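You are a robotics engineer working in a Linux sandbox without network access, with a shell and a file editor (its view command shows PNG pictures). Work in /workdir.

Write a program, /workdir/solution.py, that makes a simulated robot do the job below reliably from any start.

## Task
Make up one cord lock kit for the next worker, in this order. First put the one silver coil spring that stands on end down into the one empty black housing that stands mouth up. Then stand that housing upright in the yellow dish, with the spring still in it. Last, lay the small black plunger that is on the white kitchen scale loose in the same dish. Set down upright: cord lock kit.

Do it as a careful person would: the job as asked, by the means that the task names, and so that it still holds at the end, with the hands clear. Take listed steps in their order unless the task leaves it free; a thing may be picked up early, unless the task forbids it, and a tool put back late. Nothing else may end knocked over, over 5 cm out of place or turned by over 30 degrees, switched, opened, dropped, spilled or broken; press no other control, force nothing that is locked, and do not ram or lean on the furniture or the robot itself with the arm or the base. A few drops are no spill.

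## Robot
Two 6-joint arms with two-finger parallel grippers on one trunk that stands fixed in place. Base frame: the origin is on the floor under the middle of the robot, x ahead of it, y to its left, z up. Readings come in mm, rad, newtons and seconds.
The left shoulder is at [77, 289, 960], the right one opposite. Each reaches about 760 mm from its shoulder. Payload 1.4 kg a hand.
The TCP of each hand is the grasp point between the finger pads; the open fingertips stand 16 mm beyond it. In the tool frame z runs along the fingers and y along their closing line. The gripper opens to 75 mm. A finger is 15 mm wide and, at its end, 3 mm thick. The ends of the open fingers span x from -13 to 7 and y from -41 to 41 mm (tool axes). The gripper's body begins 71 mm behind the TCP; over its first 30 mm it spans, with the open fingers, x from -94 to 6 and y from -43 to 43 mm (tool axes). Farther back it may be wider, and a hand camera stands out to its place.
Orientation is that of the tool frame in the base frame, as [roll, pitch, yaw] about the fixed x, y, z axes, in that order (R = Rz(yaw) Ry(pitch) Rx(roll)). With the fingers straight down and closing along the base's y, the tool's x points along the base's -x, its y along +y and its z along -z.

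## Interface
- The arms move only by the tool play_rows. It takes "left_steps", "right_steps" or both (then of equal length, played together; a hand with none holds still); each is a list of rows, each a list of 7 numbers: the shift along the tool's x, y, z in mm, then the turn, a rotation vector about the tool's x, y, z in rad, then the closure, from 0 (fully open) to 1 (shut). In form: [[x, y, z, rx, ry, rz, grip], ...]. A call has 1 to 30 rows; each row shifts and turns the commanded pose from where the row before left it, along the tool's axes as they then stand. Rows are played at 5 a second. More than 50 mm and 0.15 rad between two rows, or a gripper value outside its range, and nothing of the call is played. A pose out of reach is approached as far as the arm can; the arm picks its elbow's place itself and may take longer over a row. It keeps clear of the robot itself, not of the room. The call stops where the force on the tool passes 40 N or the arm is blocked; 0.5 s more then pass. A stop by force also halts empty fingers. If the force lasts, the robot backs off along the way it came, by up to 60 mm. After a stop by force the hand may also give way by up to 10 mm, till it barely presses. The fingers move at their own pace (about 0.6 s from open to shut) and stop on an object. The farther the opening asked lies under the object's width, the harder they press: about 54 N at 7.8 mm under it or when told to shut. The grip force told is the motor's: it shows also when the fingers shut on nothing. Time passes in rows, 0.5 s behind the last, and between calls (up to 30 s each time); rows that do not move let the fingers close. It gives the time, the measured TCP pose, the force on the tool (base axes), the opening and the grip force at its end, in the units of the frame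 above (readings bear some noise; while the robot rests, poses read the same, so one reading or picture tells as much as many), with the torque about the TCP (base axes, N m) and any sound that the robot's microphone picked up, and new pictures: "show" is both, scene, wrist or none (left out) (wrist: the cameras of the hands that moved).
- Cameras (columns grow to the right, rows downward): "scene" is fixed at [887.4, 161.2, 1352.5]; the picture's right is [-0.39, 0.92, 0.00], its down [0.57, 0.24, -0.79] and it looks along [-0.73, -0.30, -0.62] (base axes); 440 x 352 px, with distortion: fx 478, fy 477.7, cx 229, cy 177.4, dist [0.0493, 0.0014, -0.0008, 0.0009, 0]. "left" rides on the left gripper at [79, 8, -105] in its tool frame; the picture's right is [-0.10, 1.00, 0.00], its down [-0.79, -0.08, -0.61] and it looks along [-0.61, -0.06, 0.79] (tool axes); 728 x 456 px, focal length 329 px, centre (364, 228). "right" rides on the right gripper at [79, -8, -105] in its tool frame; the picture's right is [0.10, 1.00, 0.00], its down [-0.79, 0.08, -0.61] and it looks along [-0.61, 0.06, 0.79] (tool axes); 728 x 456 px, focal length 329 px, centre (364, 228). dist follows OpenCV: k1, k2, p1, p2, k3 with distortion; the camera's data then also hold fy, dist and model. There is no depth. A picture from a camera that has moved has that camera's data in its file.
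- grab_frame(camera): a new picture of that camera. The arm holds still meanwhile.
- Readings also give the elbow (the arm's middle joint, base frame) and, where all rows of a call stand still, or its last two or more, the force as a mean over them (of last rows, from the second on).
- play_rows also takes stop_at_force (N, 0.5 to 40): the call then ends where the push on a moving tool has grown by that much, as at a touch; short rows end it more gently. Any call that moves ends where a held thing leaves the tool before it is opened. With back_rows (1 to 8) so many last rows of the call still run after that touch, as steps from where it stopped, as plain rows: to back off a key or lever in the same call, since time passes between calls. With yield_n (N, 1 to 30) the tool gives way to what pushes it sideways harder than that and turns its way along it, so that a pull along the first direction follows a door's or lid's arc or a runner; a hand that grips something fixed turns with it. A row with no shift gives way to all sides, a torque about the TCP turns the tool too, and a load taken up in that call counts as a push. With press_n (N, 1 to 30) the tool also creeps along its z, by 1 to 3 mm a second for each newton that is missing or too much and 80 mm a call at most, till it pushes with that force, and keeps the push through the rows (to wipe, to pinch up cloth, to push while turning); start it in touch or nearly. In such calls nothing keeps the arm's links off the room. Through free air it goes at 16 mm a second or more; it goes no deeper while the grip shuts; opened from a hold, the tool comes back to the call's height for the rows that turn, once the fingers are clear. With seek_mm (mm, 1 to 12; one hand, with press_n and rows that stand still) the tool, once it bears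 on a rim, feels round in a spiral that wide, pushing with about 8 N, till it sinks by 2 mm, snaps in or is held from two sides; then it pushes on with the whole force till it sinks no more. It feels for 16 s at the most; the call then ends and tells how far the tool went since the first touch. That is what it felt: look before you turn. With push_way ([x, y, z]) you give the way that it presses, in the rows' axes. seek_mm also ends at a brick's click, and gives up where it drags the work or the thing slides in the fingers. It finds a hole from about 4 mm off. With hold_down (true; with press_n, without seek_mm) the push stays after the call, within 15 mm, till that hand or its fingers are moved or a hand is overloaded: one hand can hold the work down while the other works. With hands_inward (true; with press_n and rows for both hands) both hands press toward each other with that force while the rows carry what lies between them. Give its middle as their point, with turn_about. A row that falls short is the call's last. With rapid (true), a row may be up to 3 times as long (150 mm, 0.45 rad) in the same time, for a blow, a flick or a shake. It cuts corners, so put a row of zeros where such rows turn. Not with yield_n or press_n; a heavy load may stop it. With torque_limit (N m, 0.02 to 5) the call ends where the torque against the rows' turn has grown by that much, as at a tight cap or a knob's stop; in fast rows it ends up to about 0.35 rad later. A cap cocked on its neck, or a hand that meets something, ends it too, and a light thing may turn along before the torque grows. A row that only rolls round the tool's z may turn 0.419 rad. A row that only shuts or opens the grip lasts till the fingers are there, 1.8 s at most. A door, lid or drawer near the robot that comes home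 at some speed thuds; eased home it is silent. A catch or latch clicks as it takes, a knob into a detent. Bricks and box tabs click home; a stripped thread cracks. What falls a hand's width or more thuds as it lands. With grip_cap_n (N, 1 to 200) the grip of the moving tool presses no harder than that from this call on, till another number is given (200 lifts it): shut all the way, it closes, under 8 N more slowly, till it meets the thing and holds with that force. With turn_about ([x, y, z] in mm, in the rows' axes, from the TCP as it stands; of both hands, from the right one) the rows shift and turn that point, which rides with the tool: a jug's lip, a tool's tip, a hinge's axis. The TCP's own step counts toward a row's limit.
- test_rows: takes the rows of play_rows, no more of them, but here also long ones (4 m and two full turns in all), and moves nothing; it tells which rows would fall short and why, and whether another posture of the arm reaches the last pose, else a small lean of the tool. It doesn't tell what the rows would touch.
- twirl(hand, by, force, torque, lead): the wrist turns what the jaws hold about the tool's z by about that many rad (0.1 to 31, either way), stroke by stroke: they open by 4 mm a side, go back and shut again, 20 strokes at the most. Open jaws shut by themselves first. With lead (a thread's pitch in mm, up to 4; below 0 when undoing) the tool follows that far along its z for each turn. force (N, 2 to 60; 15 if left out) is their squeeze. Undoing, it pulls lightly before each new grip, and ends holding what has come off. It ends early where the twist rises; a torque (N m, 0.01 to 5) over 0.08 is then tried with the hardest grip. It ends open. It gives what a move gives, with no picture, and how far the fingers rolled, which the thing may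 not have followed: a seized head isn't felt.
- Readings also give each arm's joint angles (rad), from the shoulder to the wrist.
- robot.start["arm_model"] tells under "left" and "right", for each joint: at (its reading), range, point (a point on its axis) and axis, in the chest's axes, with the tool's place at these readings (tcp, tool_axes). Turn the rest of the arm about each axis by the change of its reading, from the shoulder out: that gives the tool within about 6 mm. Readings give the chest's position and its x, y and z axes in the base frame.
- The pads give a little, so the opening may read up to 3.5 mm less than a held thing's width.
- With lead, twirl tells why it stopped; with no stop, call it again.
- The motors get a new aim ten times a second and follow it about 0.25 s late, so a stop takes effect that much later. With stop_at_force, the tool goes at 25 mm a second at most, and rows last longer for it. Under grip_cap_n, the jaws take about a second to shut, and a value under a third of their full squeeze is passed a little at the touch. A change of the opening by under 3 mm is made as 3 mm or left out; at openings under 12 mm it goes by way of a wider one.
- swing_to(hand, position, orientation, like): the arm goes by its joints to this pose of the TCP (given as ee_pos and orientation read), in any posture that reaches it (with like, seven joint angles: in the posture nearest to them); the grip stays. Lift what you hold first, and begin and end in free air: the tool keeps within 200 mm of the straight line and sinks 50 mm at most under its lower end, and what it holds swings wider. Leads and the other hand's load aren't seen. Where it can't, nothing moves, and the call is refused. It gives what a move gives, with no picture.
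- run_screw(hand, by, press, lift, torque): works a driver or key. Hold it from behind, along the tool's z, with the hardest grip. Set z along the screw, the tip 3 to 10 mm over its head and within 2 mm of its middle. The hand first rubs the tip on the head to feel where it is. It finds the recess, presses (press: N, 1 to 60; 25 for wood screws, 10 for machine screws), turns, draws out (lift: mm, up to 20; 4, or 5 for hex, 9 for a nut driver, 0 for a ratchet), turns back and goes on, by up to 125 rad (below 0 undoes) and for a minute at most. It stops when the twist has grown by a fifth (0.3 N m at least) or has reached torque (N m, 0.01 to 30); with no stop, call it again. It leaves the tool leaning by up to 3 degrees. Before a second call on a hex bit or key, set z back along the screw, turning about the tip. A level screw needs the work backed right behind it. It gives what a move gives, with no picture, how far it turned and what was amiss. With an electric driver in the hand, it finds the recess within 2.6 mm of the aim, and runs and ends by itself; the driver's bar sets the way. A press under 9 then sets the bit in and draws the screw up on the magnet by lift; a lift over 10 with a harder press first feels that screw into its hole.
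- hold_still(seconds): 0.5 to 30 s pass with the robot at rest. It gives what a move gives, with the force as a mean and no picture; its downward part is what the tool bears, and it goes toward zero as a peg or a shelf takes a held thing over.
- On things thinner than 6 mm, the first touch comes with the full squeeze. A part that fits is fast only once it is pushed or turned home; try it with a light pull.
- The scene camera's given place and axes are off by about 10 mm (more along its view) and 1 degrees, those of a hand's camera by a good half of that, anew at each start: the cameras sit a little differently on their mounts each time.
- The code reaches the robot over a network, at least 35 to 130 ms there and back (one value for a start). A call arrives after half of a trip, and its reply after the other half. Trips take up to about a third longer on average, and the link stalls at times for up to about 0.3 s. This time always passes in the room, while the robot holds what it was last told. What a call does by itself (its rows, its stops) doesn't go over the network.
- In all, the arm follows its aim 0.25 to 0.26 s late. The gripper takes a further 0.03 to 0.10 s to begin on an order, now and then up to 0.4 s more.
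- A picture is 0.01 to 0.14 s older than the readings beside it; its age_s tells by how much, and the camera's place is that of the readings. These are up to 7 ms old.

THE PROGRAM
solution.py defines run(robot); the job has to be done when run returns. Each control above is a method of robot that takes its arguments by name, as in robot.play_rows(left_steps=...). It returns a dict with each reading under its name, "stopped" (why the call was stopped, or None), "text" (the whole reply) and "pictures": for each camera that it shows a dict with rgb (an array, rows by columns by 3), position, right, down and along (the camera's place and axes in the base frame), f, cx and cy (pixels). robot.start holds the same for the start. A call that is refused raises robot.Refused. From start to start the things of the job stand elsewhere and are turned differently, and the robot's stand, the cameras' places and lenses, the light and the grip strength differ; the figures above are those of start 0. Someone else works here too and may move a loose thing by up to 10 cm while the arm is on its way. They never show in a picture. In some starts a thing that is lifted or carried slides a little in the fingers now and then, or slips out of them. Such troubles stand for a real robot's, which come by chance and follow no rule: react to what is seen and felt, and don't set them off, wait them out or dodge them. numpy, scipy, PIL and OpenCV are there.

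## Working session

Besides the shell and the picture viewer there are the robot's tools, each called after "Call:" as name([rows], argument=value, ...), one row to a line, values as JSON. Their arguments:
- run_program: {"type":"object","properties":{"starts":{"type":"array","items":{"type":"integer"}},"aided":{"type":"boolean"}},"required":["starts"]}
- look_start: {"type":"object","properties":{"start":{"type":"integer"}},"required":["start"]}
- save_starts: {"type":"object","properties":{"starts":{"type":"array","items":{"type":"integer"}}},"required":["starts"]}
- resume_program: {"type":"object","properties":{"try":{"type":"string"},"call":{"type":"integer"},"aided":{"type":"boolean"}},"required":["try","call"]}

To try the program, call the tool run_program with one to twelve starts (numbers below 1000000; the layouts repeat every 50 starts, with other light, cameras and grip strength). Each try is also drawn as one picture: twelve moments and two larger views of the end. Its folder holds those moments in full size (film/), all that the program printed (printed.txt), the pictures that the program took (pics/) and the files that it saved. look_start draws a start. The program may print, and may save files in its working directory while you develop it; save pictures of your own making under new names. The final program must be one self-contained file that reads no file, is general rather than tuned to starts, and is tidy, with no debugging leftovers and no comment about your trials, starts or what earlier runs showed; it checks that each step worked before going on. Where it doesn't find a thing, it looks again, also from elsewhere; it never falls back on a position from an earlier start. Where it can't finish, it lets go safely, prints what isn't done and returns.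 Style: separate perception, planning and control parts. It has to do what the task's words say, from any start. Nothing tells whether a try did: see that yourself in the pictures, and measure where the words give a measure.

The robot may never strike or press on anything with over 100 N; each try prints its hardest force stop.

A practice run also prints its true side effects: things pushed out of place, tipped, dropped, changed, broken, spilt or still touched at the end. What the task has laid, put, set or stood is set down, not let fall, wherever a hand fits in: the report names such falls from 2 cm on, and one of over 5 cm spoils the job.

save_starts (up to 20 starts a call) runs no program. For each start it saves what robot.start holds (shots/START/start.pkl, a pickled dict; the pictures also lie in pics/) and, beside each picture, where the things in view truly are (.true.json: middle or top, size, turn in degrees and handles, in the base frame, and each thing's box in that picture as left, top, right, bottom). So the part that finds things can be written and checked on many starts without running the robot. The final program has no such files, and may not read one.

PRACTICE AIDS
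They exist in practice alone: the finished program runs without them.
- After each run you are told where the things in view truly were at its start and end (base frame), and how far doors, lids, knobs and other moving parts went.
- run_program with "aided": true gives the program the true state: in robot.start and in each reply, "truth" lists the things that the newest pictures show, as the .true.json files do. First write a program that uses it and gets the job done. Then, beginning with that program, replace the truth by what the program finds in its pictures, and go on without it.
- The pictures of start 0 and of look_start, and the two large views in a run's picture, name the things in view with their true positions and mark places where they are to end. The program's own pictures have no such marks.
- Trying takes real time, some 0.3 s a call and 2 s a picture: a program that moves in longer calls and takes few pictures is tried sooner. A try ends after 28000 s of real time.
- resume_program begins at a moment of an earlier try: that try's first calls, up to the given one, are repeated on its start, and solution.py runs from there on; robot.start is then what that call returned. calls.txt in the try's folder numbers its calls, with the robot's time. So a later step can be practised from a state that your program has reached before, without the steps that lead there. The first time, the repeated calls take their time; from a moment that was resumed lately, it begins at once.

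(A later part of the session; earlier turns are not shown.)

View /workdir/m.png

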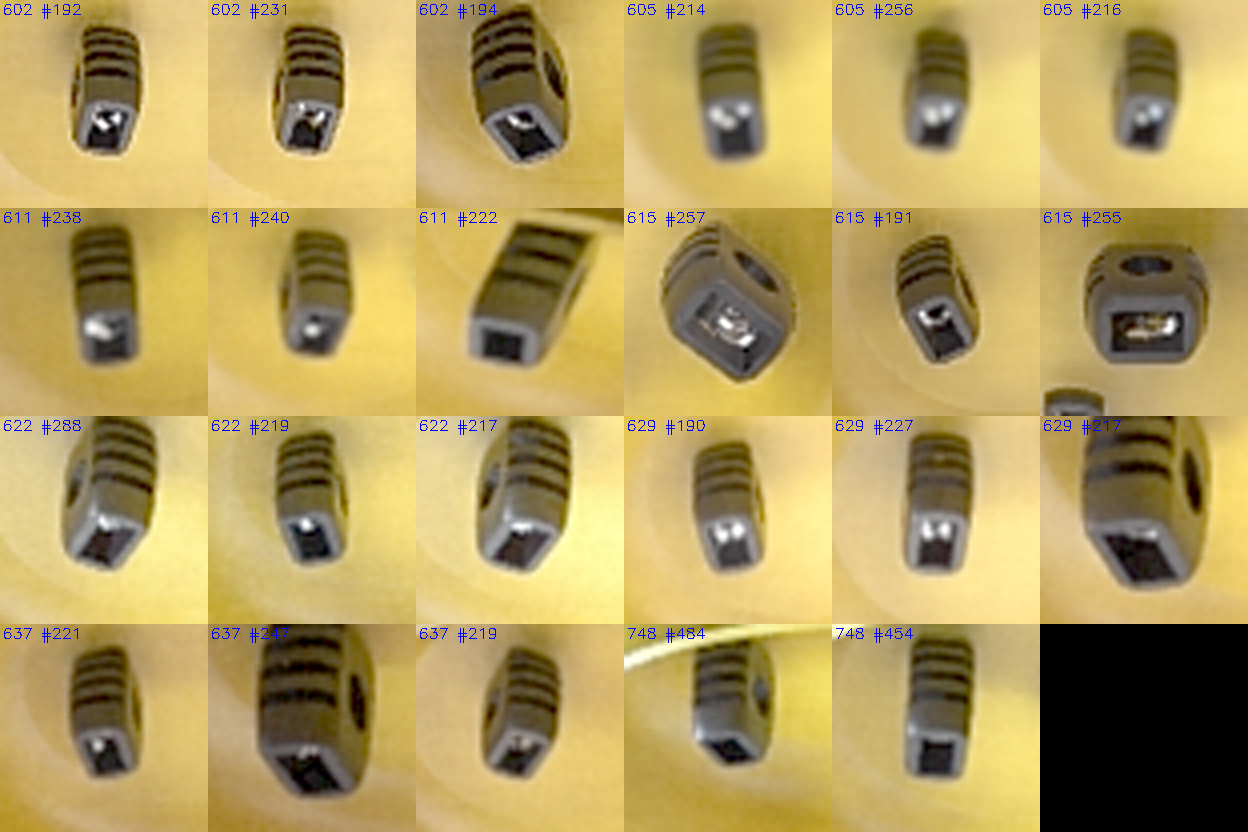

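```bash
cd /workdir; cat > t103.py <<'E'
# large crops of the dark thing in the dish, from every picture that shows one
import sys,glob,cv2,numpy as np
run=sys.argv[1]; ims=[]
for f in sorted(glob.glob(f'runs/{run}/pics/*.png')):
    if 'scene' in f: continue
    im=cv2.imread(f); b,g,r=cv2.split(im.astype(np.float32))
    y=((np.minimum(r,g)-b-0.6*abs(r-g))/(r+40)>0.2).astype(np.uint8)
    nn,lab,st,c=cv2.connectedComponentsWithStats(y)
    if nn<2: continue
    j=1+st[1:,4].argmax()
    if st[j,4]<1500: continue
    m=(lab==j).astype(np.uint8); cs,_=cv2.findContours(m,cv2.RETR_EXTERNAL,cv2.CHAIN_APPROX_SIMPLE); full=cv2.drawContours(0*m,cs,-1,1,-1)
    hole=cv2.morphologyEx(full*(im.max(2)<120).astype(np.uint8)*(1-m),cv2.MORPH_OPEN,np.ones((5,5)))
    nn,lab,st,c=cv2.connectedComponentsWithStats(hole)
    if nn<2: continue
    j=1+st[1:,4].argmax()
    if st[j,4]<200: continue
    cx,cy=c[j].astype(int); s=30
    a=cv2.copyMakeBorder(im,99,99,99,99,0)[cy-s+99:cy+s+99,cx-s+99:cx+s+99]
    a=cv2.resize((255*(a/255.)**0.55).astype(np.uint8),(200,200),interpolation=cv2.INTER_CUBIC)
    cv2.putText(a,f.split('/')[-1][:5],(2,14),0,.5,(255,0,0),1); ims.append(a)
ims=ims[-24:]
while len(ims)%6: ims.append(0*ims[0])
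cv2.imwrite('m.png',np.vstack([np.hstack(ims[i:i+6]) for i in range(0,len(ims),6)]))
E
python t103.py 060_start748; cmp solution.py sol_060_final.py
```

```text
(no output)
```

View /workdir/m.png

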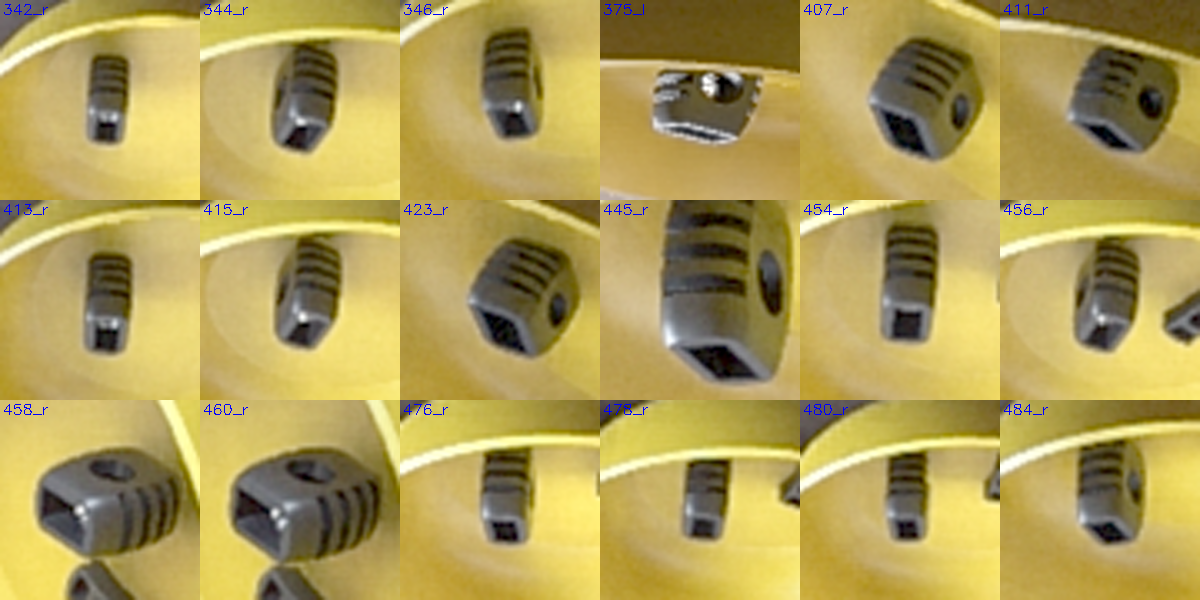

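Call:
run_program(starts=[603,610,618,624,630,635,640,646])

```text
start 603: the program ran to its end; ended at 455 s after 200 calls; force stops 0; side effects: none; picture: runs/061_start603/film.png
truly, at the start (base frame, mm): coil spring middle [475.0, -201.0, 758.0], turned 179.0 degrees; housing pocket top [447.0, -139.0, 752.0], turned -134.0 degrees; cord lock housing with spring middle [447.0, -139.0, 762.0], turned -134.0 degrees; yellow dish top [672.0, -126.0, 757.0], turned 67.0 degrees; cord lock plunger middle [416.0, -1.0, 771.0], turned 90.0 degrees; kitchen scale middle [450.0, 29.0, 759.0], turned 90.0 degrees; kitchen scale tare button middle [536.0, 84.0, 769.0], slid to -0.0 (shut 0.0, open 2.0); yellow parts dish middle [672.0, -126.0, 769.0], turned 67.0 degrees; bottle cap middle [650.0, 179.0, 940.0], turned 90.0 degrees; hand brush middle [750.0, -261.0, 789.0], turned 180.0 degrees; green drinking bottle middle [650.0, 179.0, 849.0], turned 90.0 degrees
truly, at the end (base frame, mm): housing pocket top [664.0, -145.0, 759.0], turned -164.0 degrees; cord lock housing with spring middle [664.0, -145.0, 769.0], turned -164.0 degrees; yellow dish top [672.0, -126.0, 757.0], turned 67.0 degrees; cord lock plunger middle [651.0, -118.0, 760.0], turned 105.0 degrees; bottle cap middle [650.0, 179.0, 940.0], turned 90.0 degrees
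truly, parts that move: kitchen scale tare button slides from 0 (shut) to 2 (open) mm: -0 at the start, -0 to -0 on the way, -0 at the end

start 610: the program ran to its end; ended at 566 s after 252 calls; force stops 0; side effects: none; picture: runs/061_start610/film.png
truly, at the start (base frame, mm): coil spring middle [309.0, -165.0, 758.0], turned -37.0 degrees; housing pocket top [360.0, 88.0, 752.0], turned 114.0 degrees; cord lock housing with spring middle [360.0, 88.0, 762.0], turned 114.0 degrees; yellow dish top [501.0, -73.0, 757.0], turned -99.0 degrees; cord lock plunger middle [396.0, 170.0, 771.0], turned 90.0 degrees; kitchen scale middle [430.0, 200.0, 759.0], turned 90.0 degrees; yellow parts dish middle [501.0, -73.0, 769.0], turned -99.0 degrees; kitchen scale tare button middle [516.0, 255.0, 769.0], slid to -0.0 (shut 0.0, open 2.0); bottle cap middle [630.0, 350.0, 940.0], turned 90.0 degrees; green drinking bottle middle [630.0, 350.0, 849.0], turned 90.0 degrees
truly, at the end (base frame, mm): housing pocket top [500.0, -91.0, 759.0], turned 27.0 degrees; cord lock housing with spring middle [500.0, -91.0, 769.0], turned 27.0 degrees; yellow dish top [501.0, -73.0, 757.0], turned -99.0 degrees; cord lock plunger middle [485.0, -61.0, 760.0], turned 96.0 degrees; kitchen scale middle [430.0, 200.0, 759.0], turned 90.0 degrees; kitchen scale tare button middle [516.0, 255.0, 769.0], slid to -0.0 (shut 0.0, open 2.0); yellow parts dish middle [501.0, -73.0, 769.0], turned -99.0 degrees
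truly, parts that move: kitchen scale tare button slides from 0 (shut) to 2 (open) mm: -0 at the start, -0 to -0 on the way, -0 at the end

start 618: the program ran to its end; ended at 522 s after 230 calls; force stops 0; side effects: none; picture: runs/061_start618/film.png
truly, at the start (base frame, mm): coil spring middle [368.0, -137.0, 758.0], turned 21.0 degrees; housing pocket top [385.0, -39.0, 752.0], turned -98.0 degrees; cord lock housing with spring middle [385.0, -39.0, 762.0], turned -98.0 degrees; yellow dish top [576.0, -37.0, 757.0], turned 8.0 degrees; cord lock plunger middle [366.0, 127.0, 771.0], turned 90.0 degrees; kitchen scale middle [400.0, 157.0, 759.0], turned 90.0 degrees; kitchen scale tare button middle [486.0, 212.0, 769.0], slid to -0.0 (shut 0.0, open 2.0); yellow parts dish middle [576.0, -37.0, 769.0], turned 8.0 degrees; hand brush middle [700.0, -133.0, 789.0], turned 180.0 degrees; bottle cap middle [600.0, 307.0, 940.0], turned 90.0 degrees; green drinking bottle middle [600.0, 307.0, 849.0], turned 90.0 degrees
truly, at the end (base frame, mm): coil spring middle [572.0, -54.0, 768.0], turned 44.0 degrees; housing pocket top [572.0, -54.0, 759.0], turned -154.0 degrees; cord lock housing with spring middle [572.0, -54.0, 769.0], turned -154.0 degrees; yellow dish top [576.0, -37.0, 757.0], turned 8.0 degrees; cord lock plunger middle [552.0, -35.0, 760.0], turned 96.0 degrees; bottle cap middle [600.0, 307.0, 940.0], turned 90.0 degrees; kitchen scale middle [400.0, 157.0, 759.0], turned 90.0 degrees; kitchen scale tare button middle [486.0, 212.0, 769.0], slid to -0.0 (shut 0.0, open 2.0); green drinking bottle middle [600.0, 307.0, 849.0], turned 90.0 degrees; cord lock housing middle [615.0, 477.0, 756.0], turned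 79.0 degrees; cord lock plunger middle [606.0, 505.0, 753.0], turned 119.0 degrees; cord lock plunger middle [630.0, 459.0, 753.0], turned 169.0 degrees; cord lock plunger middle [624.0, 501.0, 759.0], turned -11.0 degrees; cord lock plunger middle [624.0, 501.0, 753.0], turned -74.0 degrees; cord lock housing middle [640.0, 440.0, 756.0], turned 119.0 degrees; cord lock plunger middle [639.0, 489.0, 759.0], turned -151.0 degrees
truly, parts that move: kitchen scale tare button slides from 0 (shut) to 2 (open) mm: -0 at the start, -0 to -0 on the way, -0 at the end

start 624: the program ran to its end; ended at 463 s after 204 calls; force stops 0; side effects: none; picture: runs/061_start624/film.png
truly, at the start (base frame, mm): coil spring middle [391.0, -117.0, 758.0], turned 65.0 degrees; housing pocket top [442.0, -169.0, 752.0], turned -128.0 degrees; cord lock housing with spring middle [442.0, -169.0, 762.0], turned -128.0 degrees; yellow dish top [621.0, -52.0, 757.0], turned 75.0 degrees; cord lock plunger middle [416.0, 104.0, 771.0], turned 90.0 degrees; kitchen scale middle [450.0, 134.0, 759.0], turned 90.0 degrees; kitchen scale tare button middle [536.0, 189.0, 769.0], slid to -0.0 (shut 0.0, open 2.0); yellow parts dish middle [621.0, -52.0, 769.0], turned 75.0 degrees; hand brush middle [750.0, -156.0, 789.0], turned 180.0 degrees; bottle cap middle [650.0, 284.0, 940.0], turned 90.0 degrees; green drinking bottle middle [650.0, 284.0, 849.0], turned 90.0 degrees
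truly, at the end (base frame, mm): coil spring middle [614.0, -70.0, 768.0], turned 68.0 degrees; housing pocket top [615.0, -70.0, 759.0], turned -156.0 degrees; cord lock housing with spring middle [615.0, -70.0, 769.0], turned -156.0 degrees; yellow dish top [621.0, -52.0, 757.0], turned 75.0 degrees; cord lock plunger middle [599.0, -49.0, 760.0], turned 119.0 degrees; kitchen scale middle [450.0, 134.0, 759.0], turned 90.0 degrees; bottle cap middle [650.0, 284.0, 940.0], turned 90.0 degrees; kitchen scale tare button middle [536.0, 189.0, 769.0], slid to -0.0 (shut 0.0, open 2.0); green drinking bottle middle [650.0, 284.0, 849.0], turned 90.0 degrees
truly, parts that move: kitchen scale tare button slides from 0 (shut) to 2 (open) mm: -0 at the start, -0 to -0 on the way, -0 at the end

start 630: the program ran to its end; ended at 467 s after 201 calls; force stops 0; side effects: none; picture: runs/061_start630/film.png
truly, at the start (base frame, mm): coil spring middle [360.0, -17.0, 758.0], turned -111.0 degrees; housing pocket top [384.0, 80.0, 752.0], turned 79.0 degrees; cord lock housing with spring middle [384.0, 80.0, 762.0], turned 79.0 degrees; yellow dish top [559.0, 12.0, 757.0], turned -97.0 degrees; cord lock plunger middle [495.0, 170.0, 771.0], turned 90.0 degrees; yellow parts dish middle [559.0, 12.0, 769.0], turned -97.0 degrees; kitchen scale middle [529.0, 200.0, 759.0], turned 90.0 degrees; kitchen scale tare button middle [615.0, 255.0, 769.0], slid to -0.0 (shut 0.0, open 2.0)
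truly, at the end (base frame, mm): housing pocket top [544.0, 8.0, 759.0], turned 149.0 degrees; cord lock housing with spring middle [544.0, 8.0, 769.0], turned 149.0 degrees; yellow dish top [559.0, 12.0, 757.0], turned -97.0 degrees; cord lock plunger middle [565.0, 29.0, 760.0], turned 39.0 degrees; kitchen scale middle [529.0, 200.0, 759.0], turned 90.0 degrees; kitchen scale tare button middle [615.0, 255.0, 769.0], slid to -0.0 (shut 0.0, open 2.0)
truly, parts that move: kitchen scale tare button slides from 0 (shut) to 2 (open) mm: -0 at the start, -0 to -0 on the way, -0 at the end

start 635: the program ran to its end; ended at 485 s after 226 calls; force stops 0; side effects: none; picture: runs/061_start635/film.png
truly, at the start (base frame, mm): coil spring middle [422.0, -117.0, 758.0], turned -109.0 degrees; housing pocket top [510.0, -20.0, 752.0], turned 90.0 degrees; cord lock housing with spring middle [510.0, -20.0, 762.0], turned 90.0 degrees; yellow dish top [589.0, -116.0, 757.0], turned -105.0 degrees; cord lock plunger middle [496.0, 120.0, 771.0], turned 90.0 degrees; kitchen scale middle [530.0, 150.0, 759.0], turned 90.0 degrees; kitchen scale tare button middle [616.0, 205.0, 769.0], slid to -0.0 (shut 0.0, open 2.0); yellow parts dish middle [589.0, -116.0, 769.0], turned -105.0 degrees
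truly, at the end (base frame, mm): housing pocket top [586.0, -133.0, 759.0], turned 20.0 degrees; cord lock housing with spring middle [586.0, -133.0, 769.0], turned 20.0 degrees; yellow dish top [589.0, -116.0, 757.0], turned -105.0 degrees; cord lock plunger middle [587.0, -103.0, 760.0], turned 87.0 degrees; kitchen scale middle [530.0, 150.0, 759.0], turned 90.0 degrees; kitchen scale tare button middle [616.0, 205.0, 769.0], slid to -0.0 (shut 0.0, open 2.0)
truly, parts that move: kitchen scale tare button slides from 0 (shut) to 2 (open) mm: -0 at the start, -0 to -0 on the way, -0 at the end

start 640: the program ran to its end; ended at 456 s after 206 calls; force stops 0; side effects: none; picture: runs/061_start640/film.png
truly, at the start (base frame, mm): coil spring middle [343.0, -177.0, 758.0], turned -31.0 degrees; housing pocket top [338.0, -131.0, 752.0], turned 141.0 degrees; cord lock housing with spring middle [338.0, -131.0, 762.0], turned 141.0 degrees; yellow dish top [441.0, -95.0, 757.0], turned 155.0 degrees; cord lock plunger middle [387.0, 70.0, 771.0], turned 90.0 degrees; kitchen scale middle [421.0, 100.0, 759.0], turned 90.0 degrees; yellow parts dish middle [441.0, -95.0, 769.0], turned 155.0 degrees; kitchen scale tare button middle [507.0, 155.0, 769.0], slid to -0.0 (shut 0.0, open 2.0); bottle cap middle [621.0, 250.0, 940.0], turned 90.0 degrees; green drinking bottle middle [621.0, 250.0, 849.0], turned 90.0 degrees
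truly, at the end (base frame, mm): coil spring middle [441.0, -111.0, 768.0], turned -18.0 degrees; housing pocket top [442.0, -111.0, 759.0], turned -152.0 degrees; cord lock housing with spring middle [442.0, -111.0, 769.0], turned -152.0 degrees; yellow dish top [441.0, -95.0, 757.0], turned 155.0 degrees; cord lock plunger middle [458.0, -86.0, 760.0], turned 118.0 degrees; bottle cap middle [621.0, 250.0, 940.0], turned 90.0 degrees; cord lock housing middle [565.0, 477.0, 756.0], turned 79.0 degrees; cord lock plunger middle [556.0, 505.0, 753.0], turned 119.0 degrees; cord lock plunger middle [580.0, 459.0, 753.0], turned 169.0 degrees; cord lock plunger middle [574.0, 501.0, 759.0], turned -11.0 degrees; cord lock housing middle [590.0, 440.0, 756.0], turned 119.0 degrees; cord lock plunger middle [574.0, 501.0, 753.0], turned -74.0 degrees; kitchen scale tare button middle [507.0, 155.0, 769.0], slid to -0.0 (shut 0.0, open 2.0); cord lock plunger middle [589.0, 489.0, 759.0], turned -151.0 degrees; kitchen scale middle [421.0, 100.0, 759.0], turned 90.0 degrees; cord lock plunger middle [577.0, 517.0, 753.0], turned -99.0 degrees
truly, parts that move: kitchen scale tare button slides from 0 (shut) to 2 (open) mm: -0 at the start, -0 to -0 on the way, -0 at the end

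start 646: the program ran to its end; ended at 525 s after 235 calls; force stops 0; side effects: none; picture: runs/061_start646/film.png
truly, at the start (base frame, mm): coil spring middle [422.0, -74.0, 758.0], turned -91.0 degrees; housing pocket top [391.0, -134.0, 752.0], turned 59.0 degrees; cord lock housing with spring middle [391.0, -134.0, 762.0], turned 59.0 degrees; yellow dish top [602.0, 58.0, 757.0], turned -167.0 degrees; cord lock plunger middle [366.0, 110.0, 771.0], turned 90.0 degrees; kitchen scale middle [400.0, 140.0, 759.0], turned 90.0 degrees; kitchen scale tare button middle [486.0, 195.0, 769.0], slid to -0.0 (shut 0.0, open 2.0); yellow parts dish middle [602.0, 58.0, 769.0], turned -167.0 degrees; bottle cap middle [600.0, 290.0, 940.0], turned 90.0 degrees; green drinking bottle middle [600.0, 290.0, 849.0], turned 90.0 degrees; hand brush middle [700.0, -150.0, 789.0], turned 180.0 degrees
truly, at the end (base frame, mm): housing pocket top [598.0, 39.0, 759.0], turned 34.0 degrees; cord lock housing with spring middle [598.0, 39.0, 769.0], turned 34.0 degrees; yellow dish top [602.0, 58.0, 757.0], turned -167.0 degrees; cord lock plunger middle [579.0, 70.0, 760.0], turned 65.0 degrees; bottle cap middle [600.0, 290.0, 940.0], turned 90.0 degrees; kitchen scale middle [400.0, 140.0, 759.0], turned 90.0 degrees; kitchen scale tare button middle [486.0, 195.0, 769.0], slid to -0.0 (shut 0.0, open 2.0); green drinking bottle middle [600.0, 290.0, 849.0], turned 90.0 degrees
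truly, parts that move: kitchen scale tare button slides from 0 (shut) to 2 (open) mm: -0 at the start, -0 to -0 on the way, -0 at the end
```

```bash
cd /workdir; ls -d runs/061_*; cat t102.py; echo ----; cat t103.py; echo ----; cat runs/061*/printed.txt | head; cmp solution.py sol_060_final.py && echo same; python t102.py $(cd runs; ls -d 061_*)
```

```text
runs/061_start603
runs/061_start610
runs/061_start618
runs/061_start624
runs/061_start630
runs/061_start635
runs/061_start640
runs/061_start646
# close crops of the housing's mouth in the dish: the three best views among the last pictures of each run
import json,sys,cv2,numpy as np,glob,os
import importlib.util
sp=importlib.util.spec_from_file_location('S','/workdir/sol_060_final.py');S=importlib.util.module_from_spec(sp);sp.loader.exec_module(S)
cells=[]
for run in sys.argv[1:]:
    fs=sorted(f for f in glob.glob('runs/%s/pics/*_*.png'%run) if 'scene' not in f); out=[]
    for f in fs[::-1][:45]:
        p=json.load(open(f[:-3]+'json')); p['rgb']=cv2.imread(f)[:,:,::-1]; v=S.View(p)
        d=S.find_dish(v,750)
        if d is None or np.linalg.norm(d.place-v.camera.p)>300: continue
        for m in S.dark_marks(v,d.place+12*S.UP,45,[])[:2]:
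            e=S.find_housing(v,np.r_[m[:2],757.])
            if e is not None and e.likeness>0.58:
                g=S.glint_in_mouth(v,e.place,e.yaw); c=v.camera.project(e.place+18*S.UP).astype(int); w=26
                a=cv2.copyMakeBorder(p['rgb'][:,:,::-1].copy(),99,99,99,99,0)[c[1]-w+99:c[1]+w+99,c[0]-w+99:c[0]+w+99]
                a=cv2.resize((255*(a/255.)**.55).astype(np.uint8),None,fx=4,fy=4,interpolation=cv2.INTER_CUBIC)
                cv2.putText(a,run[-3:]+' #'+os.path.basename(f)[:3],(2,14),0,.5,(255,0,0),1); out.append((g,a)); break
        if len(out)>=6: break
    out=[a for g,a in sorted(out,key=lambda x:-x[0])[:3]]
    cells+=out+[np.zeros((208,208,3),np.uint8)]*(3-len(out))
while len(cells)%6: cells.append(0*cells[0])
cv2.imwrite('m.png',np.vstack([np.hstack(cells[i:i+6]) for i in range(0,len(cells),6)]))
----
# large crops of the dark thing in the dish, from every picture that shows one
import sys,glob,cv2,numpy as np
run=sys.argv[1]; ims=[]
for f in sorted(glob.glob(f'runs/{run}/pics/*.png')):
    if 'scene' in f: continue
    im=cv2.imread(f); b,g,r=cv2.split(im.astype(np.float32))
    y=((np.minimum(r,g)-b-0.6*abs(r-g))/(r+40)>0.2).astype(np.uint8)
    nn,lab,st,c=cv2.connectedComponentsWithStats(y)
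    if nn<2: continue
    j=1+st[1:,4].argmax()
    if st[j,4]<1500: continue
    m=(lab==j).astype(np.uint8); cs,_=cv2.findContours(m,cv2.RETR_EXTERNAL,cv2.CHAIN_APPROX_SIMPLE); full=cv2.drawContours(0*m,cs,-1,1,-1)
    hole=cv2.morphologyEx(full*(im.max(2)<120).astype(np.uint8)*(1-m),cv2.MORPH_OPEN,np.ones((5,5)))
    nn,lab,st,c=cv2.connectedComponentsWithStats(hole)
    if nn<2: continue
    j=1+st[1:,4].argmax()
    if st[j,4]<200: continue
    cx,cy=c[j].astype(int); s=30
    a=cv2.copyMakeBorder(im,99,99,99,99,0)[cy-s+99:cy+s+99,cx-s+99:cx+s+99]
    a=cv2.resize((255*(a/255.)**0.55).astype(np.uint8),(200,200),interpolation=cv2.INTER_CUBIC)
    cv2.putText(a,f.split('/')[-1][:5],(2,14),0,.5,(255,0,0),1); ims.append(a)
ims=ims[-24:]
while len(ims)%6: ims.append(0*ims[0])
cv2.imwrite('m.png',np.vstack([np.hstack(ims[i:i+6]) for i in range(0,len(ims),6)]))
----
same
```

View /workdir/m.png

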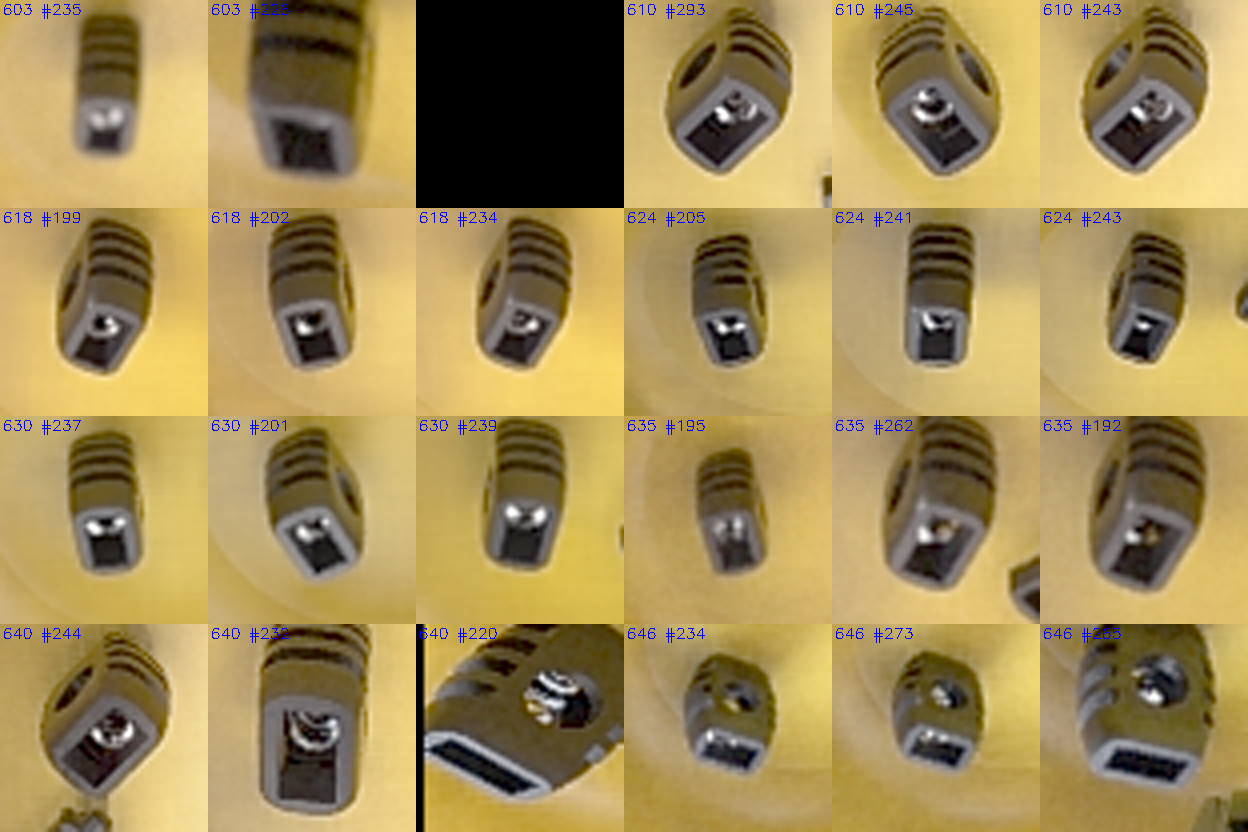

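Call:
run_program(starts=[701,707,713,719,726,732,738,743])

```text
start 701: the program ran to its end; ended at 499 s after 224 calls; force stops 0; side effects: none; picture: runs/062_start701/film.png
truly, at the start (base frame, mm): coil spring middle [468.0, -225.0, 758.0], turned -161.0 degrees; housing pocket top [393.0, -80.0, 752.0], turned -117.0 degrees; cord lock housing with spring middle [393.0, -80.0, 762.0], turned -117.0 degrees; yellow dish top [533.0, -80.0, 757.0], turned 167.0 degrees; cord lock plunger middle [481.0, 70.0, 771.0], turned 90.0 degrees; kitchen scale middle [515.0, 100.0, 759.0], turned 90.0 degrees; yellow parts dish middle [533.0, -80.0, 769.0], turned 167.0 degrees; kitchen scale tare button middle [601.0, 155.0, 769.0], slid to -0.0 (shut 0.0, open 2.0)
truly, at the end (base frame, mm): housing pocket top [532.0, -97.0, 759.0], turned -155.0 degrees; cord lock housing with spring middle [532.0, -97.0, 769.0], turned -155.0 degrees; yellow dish top [533.0, -80.0, 757.0], turned 167.0 degrees; cord lock plunger middle [518.0, -70.0, 760.0], turned 92.0 degrees; kitchen scale middle [515.0, 100.0, 759.0], turned 90.0 degrees
truly, parts that move: kitchen scale tare button slides from 0 (shut) to 2 (open) mm: -0 at the start, -0 to -0 on the way, -0 at the end

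start 707: the program ran to its end; ended at 517 s after 227 calls; force stops 0; side effects: none; picture: runs/062_start707/film.png
truly, at the start (base frame, mm): coil spring middle [420.0, -108.0, 758.0], turned -110.0 degrees; housing pocket top [366.0, -59.0, 752.0], turned -128.0 degrees; cord lock housing with spring middle [366.0, -59.0, 762.0], turned -128.0 degrees; yellow dish top [667.0, 24.0, 757.0], turned -68.0 degrees; cord lock plunger middle [416.0, 170.0, 771.0], turned 90.0 degrees; kitchen scale middle [450.0, 200.0, 759.0], turned 90.0 degrees; kitchen scale tare button middle [536.0, 255.0, 769.0], slid to -0.0 (shut 0.0, open 2.0); bottle cap middle [650.0, 350.0, 940.0], turned 90.0 degrees; green drinking bottle middle [650.0, 350.0, 849.0], turned 90.0 degrees; yellow parts dish middle [667.0, 24.0, 769.0], turned -68.0 degrees
truly, at the end (base frame, mm): housing pocket top [649.0, 18.0, 759.0], turned 155.0 degrees; cord lock housing with spring middle [649.0, 18.0, 769.0], turned 155.0 degrees; yellow dish top [667.0, 24.0, 757.0], turned -68.0 degrees; cord lock plunger middle [669.0, 44.0, 760.0], turned 45.0 degrees; kitchen scale middle [450.0, 200.0, 759.0], turned 90.0 degrees; kitchen scale tare button middle [536.0, 255.0, 769.0], slid to -0.0 (shut 0.0, open 2.0); bottle cap middle [650.0, 350.0, 940.0], turned 90.0 degrees; green drinking bottle middle [650.0, 350.0, 849.0], turned 90.0 degrees
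truly, parts that move: kitchen scale tare button slides from 0 (shut) to 2 (open) mm: -0 at the start, -0 to -0 on the way, -0 at the end

start 713: the program ran to its end; ended at 365 s after 167 calls; force stops 0; side effects: none; picture: runs/062_start713/film.png
truly, at the start (base frame, mm): coil spring middle [339.0, -188.0, 758.0], turned -153.0 degrees; housing pocket top [292.0, -156.0, 752.0], turned -152.0 degrees; cord lock housing with spring middle [292.0, -156.0, 762.0], turned -152.0 degrees; yellow dish top [437.0, -185.0, 757.0], turned 13.0 degrees; cord lock plunger middle [357.0, 70.0, 771.0], turned 90.0 degrees; kitchen scale middle [391.0, 100.0, 759.0], turned 90.0 degrees; yellow parts dish middle [437.0, -185.0, 769.0], turned 13.0 degrees; kitchen scale tare button middle [477.0, 155.0, 769.0], slid to -0.0 (shut 0.0, open 2.0); hand brush middle [691.0, -190.0, 789.0], turned 180.0 degrees; bottle cap middle [591.0, 250.0, 940.0], turned 90.0 degrees; green drinking bottle middle [591.0, 250.0, 849.0], turned 90.0 degrees
truly, at the end (base frame, mm): coil spring middle [438.0, -202.0, 768.0], turned -159.0 degrees; housing pocket top [438.0, -202.0, 759.0], turned -162.0 degrees; cord lock housing with spring middle [438.0, -202.0, 769.0], turned -162.0 degrees; yellow dish top [439.0, -185.0, 757.0], turned 13.0 degrees; cord lock plunger middle [449.0, -175.0, 760.0], turned 128.0 degrees; yellow parts dish middle [439.0, -185.0, 769.0], turned 13.0 degrees; bottle cap middle [591.0, 250.0, 940.0], turned 90.0 degrees; green drinking bottle middle [591.0, 250.0, 849.0], turned 90.0 degrees; kitchen scale tare button middle [477.0, 155.0, 769.0], slid to -0.0 (shut 0.0, open 2.0); kitchen scale middle [391.0, 100.0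, 759.0], turned 90.0 degrees; cord lock housing middle [590.0, 440.0, 756.0], turned 119.0 degrees; cord lock housing middle [615.0, 430.0, 756.0], turned 46.0 degrees; cord lock housing middle [638.0, 414.0, 756.0], turned -10.0 degrees; cord lock plunger middle [633.0, 459.0, 753.0], turned 106.0 degrees; cord lock housing middle [649.0, 444.0, 756.0], turned 48.0 degrees; cord lock housing middle [657.0, 396.0, 756.0], turned -119.0 degrees
truly, parts that move: kitchen scale tare button slides from 0 (shut) to 2 (open) mm: -0 at the start, -0 to -0 on the way, -0 at the end

start 719: the program ran to its end; ended at 539 s after 232 calls; force stops 0; side effects: none; picture: runs/062_start719/film.png
truly, at the start (base frame, mm): coil spring middle [402.0, -263.0, 758.0], turned 117.0 degrees; housing pocket top [429.0, -17.0, 752.0], turned 169.0 degrees; cord lock housing with spring middle [429.0, -17.0, 762.0], turned 169.0 degrees; yellow dish top [652.0, -78.0, 757.0], turned -152.0 degrees; cord lock plunger middle [490.0, 70.0, 771.0], turned 90.0 degrees; kitchen scale middle [524.0, 100.0, 759.0], turned 90.0 degrees; yellow parts dish middle [652.0, -78.0, 769.0], turned -152.0 degrees; kitchen scale tare button middle [610.0, 155.0, 769.0], slid to -0.0 (shut 0.0, open 2.0)
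truly, at the end (base frame, mm): housing pocket top [645.0, -97.0, 759.0], turned -159.0 degrees; cord lock housing with spring middle [645.0, -97.0, 769.0], turned -159.0 degrees; yellow dish top [652.0, -78.0, 757.0], turned -152.0 degrees; cord lock plunger middle [632.0, -70.0, 760.0], turned 91.0 degrees; kitchen scale middle [524.0, 100.0, 759.0], turned 90.0 degrees
truly, parts that move: kitchen scale tare button slides from 0 (shut) to 2 (open) mm: -0 at the start, -0 to -0 on the way, -0 at the end

start 726: the program ran to its end; ended at 447 s after 195 calls; force stops 0; side effects: none; picture: runs/062_start726/film.png
truly, at the start (base frame, mm): coil spring middle [264.0, -192.0, 758.0], turned -118.0 degrees; housing pocket top [367.0, -187.0, 752.0], turned -145.0 degrees; cord lock housing with spring middle [367.0, -187.0, 762.0], turned -145.0 degrees; yellow dish top [536.0, -70.0, 757.0], turned 78.0 degrees; cord lock plunger middle [366.0, 73.0, 771.0], turned 90.0 degrees; kitchen scale middle [400.0, 103.0, 759.0], turned 90.0 degrees; kitchen scale tare button middle [486.0, 158.0, 769.0], slid to -0.0 (shut 0.0, open 2.0); yellow parts dish middle [536.0, -70.0, 769.0], turned 78.0 degrees; green drinking bottle middle [600.0, 253.0, 849.0], turned 90.0 degrees; hand brush middle [700.0, -187.0, 789.0], turned 180.0 degrees
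truly, at the end (base frame, mm): coil spring middle [533.0, -86.0, 768.0], turned -113.0 degrees; housing pocket top [533.0, -87.0, 759.0], turned -154.0 degrees; cord lock housing with spring middle [533.0, -87.0, 769.0], turned -154.0 degrees; yellow dish top [536.0, -70.0, 757.0], turned 78.0 degrees; cord lock plunger middle [526.0, -57.0, 760.0], turned 117.0 degrees; green drinking bottle middle [600.0, 253.0, 849.0], turned 90.0 degrees; kitchen scale tare button middle [486.0, 158.0, 769.0], slid to -0.0 (shut 0.0, open 2.0); kitchen scale middle [400.0, 103.0, 759.0], turned 90.0 degrees; cord lock housing middle [640.0, 490.0, 756.0], turned 119.0 degrees
truly, parts that move: kitchen scale tare button slides from 0 (shut) to 2 (open) mm: -0 at the start, -0 to -0 on the way, -0 at the end

start 732: the program ran to its end; ended at 474 s after 208 calls; force stops 0; side effects: none; picture: runs/062_start732/film.png
truly, at the start (base frame, mm): coil spring middle [325.0, -170.0, 758.0], turned 165.0 degrees; housing pocket top [362.0, -19.0, 752.0], turned -112.0 degrees; cord lock housing with spring middle [362.0, -19.0, 762.0], turned -112.0 degrees; yellow dish top [480.0, -100.0, 757.0], turned -50.0 degrees; cord lock plunger middle [452.0, 70.0, 771.0], turned 90.0 degrees; kitchen scale middle [486.0, 100.0, 759.0], turned 90.0 degrees; yellow parts dish middle [480.0, -100.0, 769.0], turned -50.0 degrees; kitchen scale tare button middle [572.0, 155.0, 769.0], slid to -0.0 (shut 0.0, open 2.0); bottle cap middle [686.0, 250.0, 940.0], turned 90.0 degrees; green drinking bottle middle [686.0, 250.0, 849.0], turned 90.0 degrees
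truly, at the end (base frame, mm): coil spring middle [482.0, -116.0, 768.0], turned 161.0 degrees; housing pocket top [482.0, -117.0, 759.0], turned -156.0 degrees; cord lock housing with spring middle [482.0, -117.0, 769.0], turned -156.0 degrees; yellow dish top [480.0, -100.0, 757.0], turned -49.0 degrees; cord lock plunger middle [468.0, -88.0, 760.0], turned 94.0 degrees; cord lock housing middle [565.0, 477.0, 756.0], turned 79.0 degrees; cord lock plunger middle [580.0, 459.0, 753.0], turned 169.0 degrees; cord lock plunger middle [574.0, 501.0, 759.0], turned -11.0 degrees; cord lock housing middle [590.0, 440.0, 756.0], turned 119.0 degrees; cord lock plunger middle [574.0, 501.0, 753.0], turned -74.0 degrees; cord lock plunger middle [589.0, 489.0, 759.0], turned -151.0 degrees; cord lock plunger middle [593.0, 471.0, 753.0], turned 29.0 degrees; cord lock plunger middle [589.0, 489.0, 753.0], turned 72.0 degrees; cord lock housing middle [615.0, 430.0, 756.0], turned 46.0 degrees; cord lock housing middle [611.0, 459.0, 756.0], turned -17.0 degrees; cord lock plunger middle [602.0, 502.0, 753.0], turned 177.0 degrees
truly, parts that move: kitchen scale tare button slides from 0 (shut) to 2 (open) mm: -0 at the start, -0 to -0 on the way, -0 at the end

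start 738: the program ran to its end; ended at 511 s after 231 calls; force stops 0; side effects: none; picture: runs/062_start738/film.png
truly, at the start (base frame, mm): coil spring middle [391.0, -185.0, 758.0], turned 54.0 degrees; housing pocket top [302.0, -201.0, 752.0], turned -41.0 degrees; cord lock housing with spring middle [302.0, -201.0, 762.0], turned -41.0 degrees; yellow dish top [609.0, -56.0, 757.0], turned 16.0 degrees; cord lock plunger middle [366.0, 40.0, 771.0], turned 90.0 degrees; kitchen scale middle [400.0, 70.0, 759.0], turned 90.0 degrees; kitchen scale tare button middle [486.0, 125.0, 769.0], slid to -0.0 (shut 0.0, open 2.0); bottle cap middle [600.0, 220.0, 940.0], turned 90.0 degrees; green drinking bottle middle [600.0, 220.0, 849.0], turned 90.0 degrees; yellow parts dish middle [609.0, -56.0, 769.0], turned 16.0 degrees; hand brush middle [700.0, -220.0, 789.0], turned 180.0 degrees
truly, at the end (base frame, mm): coil spring middle [606.0, -72.0, 768.0], turned 61.0 degrees; housing pocket top [605.0, -72.0, 759.0], turned 25.0 degrees; cord lock housing with spring middle [605.0, -72.0, 769.0], turned 25.0 degrees; yellow dish top [609.0, -56.0, 757.0], turned 16.0 degrees; cord lock plunger middle [592.0, -45.0, 760.0], turned 94.0 degrees; bottle cap middle [600.0, 220.0, 940.0], turned 90.0 degrees; green drinking bottle middle [600.0, 220.0, 849.0], turned 90.0 degrees; kitchen scale tare button middle [486.0, 125.0, 769.0], slid to -0.0 (shut 0.0, open 2.0); kitchen scale middle [400.0, 70.0, 759.0], turned 90.0 degrees; cord lock housing middle [615.0, 527.0, 756.0], turned 79.0 degrees; cord lock plunger middle [606.0, 555.0, 753.0], turned 119.0 degrees; cord lock plunger middle [630.0, 509.0, 753.0], turned 169.0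 degrees; cord lock housing middle [640.0, 490.0, 756.0], turned 119.0 degrees; cord lock plunger middle [624.0, 551.0, 759.0], turned -11.0 degrees; hand brush middle [700.0, -220.0, 789.0], turned 180.0 degrees
truly, parts that move: kitchen scale tare button slides from 0 (shut) to 2 (open) mm: -0 at the start, -0 to -0 on the way, -0 at the end

start 743: the program ran to its end; ended at 644 s after 294 calls; force stops 0; side effects: none; picture: runs/062_start743/film.png
truly, at the start (base frame, mm): coil spring middle [371.0, -100.0, 758.0], turned 168.0 degrees; housing pocket top [560.0, -20.0, 752.0], turned 90.0 degrees; cord lock housing with spring middle [560.0, -20.0, 762.0], turned 90.0 degrees; yellow dish top [715.0, -36.0, 757.0], turned 2.0 degrees; cord lock plunger middle [546.0, 120.0, 771.0], turned 90.0 degrees; kitchen scale middle [580.0, 150.0, 759.0], turned 90.0 degrees; kitchen scale tare button middle [666.0, 205.0, 769.0], slid to -0.0 (shut 0.0, open 2.0)
truly, at the end (base frame, mm): housing pocket top [690.0, -60.0, 759.0], turned 23.0 degrees; cord lock housing with spring middle [690.0, -60.0, 769.0], turned 23.0 degrees; yellow dish top [695.0, -40.0, 757.0], turned 10.0 degrees; cord lock plunger middle [673.0, -29.0, 760.0], turned 63.0 degrees
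truly, parts that move: kitchen scale tare button slides from 0 (shut) to 2 (open) mm: -0 at the start, -0 to -0 on the way, -0 at the end; cord lock button slides from 0 (shut) to 4 (open) mm: -0 at the start, -0 to -0 on the way, -0 at the end
```

```bash
cd /workdir; for f in runs/062*/printed.txt; do echo "$f: $(cat $f)"; done; python t102.py $(cd runs; ls -d 062_*)
```

```text
runs/062_start701/printed.txt: 
runs/062_start707/printed.txt: 
runs/062_start713/printed.txt: 
runs/062_start719/printed.txt: 
runs/062_start726/printed.txt: 
runs/062_start732/printed.txt: 
runs/062_start738/printed.txt: 
runs/062_start743/printed.txt: 
```

View /workdir/m.png

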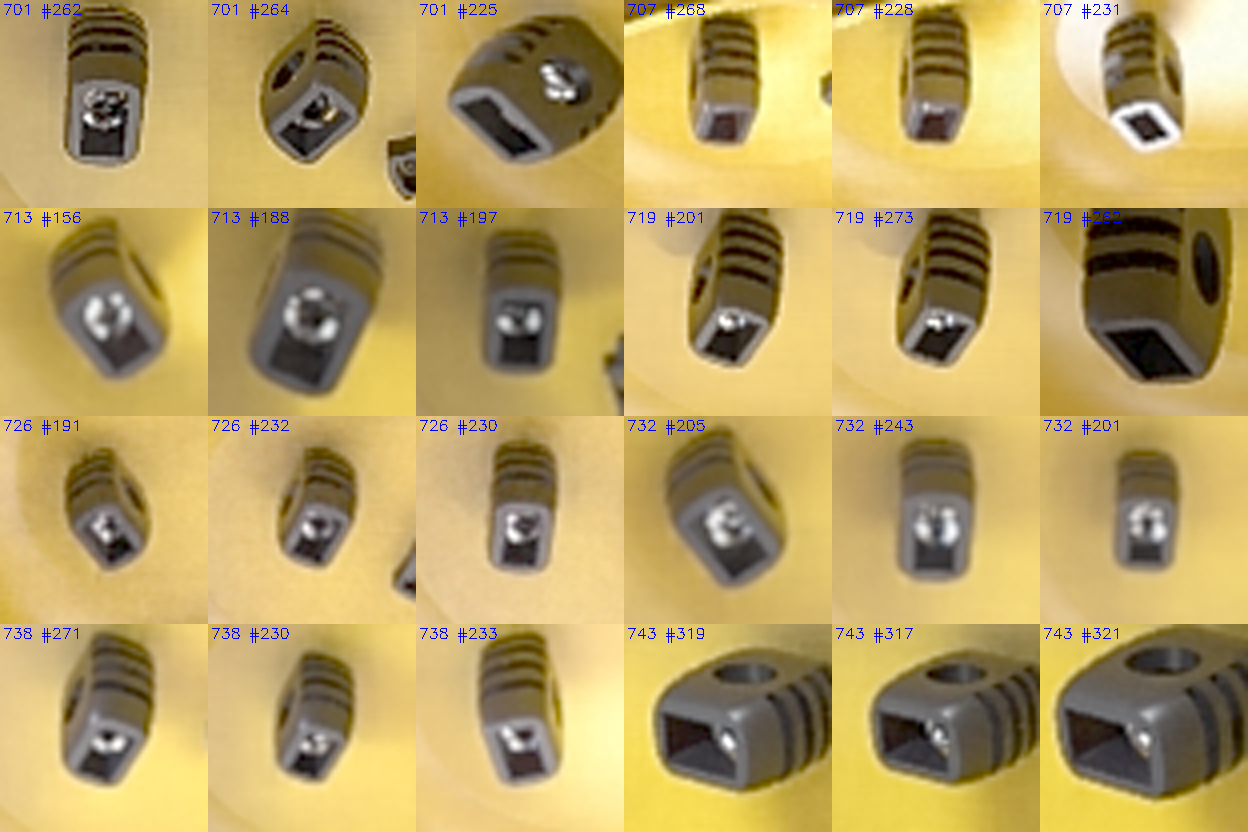

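```bash
cd /workdir; python t103.py 062_start707; ls runs/062_start707/pics | wc -l; ls runs/062_start707/film
```

```text
166
00_0s.png
01_25s.png
02_54s.png
03_83s.png
04_109s.png
05_137s.png
06_171s.png
07_218s.png
08_273s.png
09_341s.png
10_431s.png
11_517s.png
```

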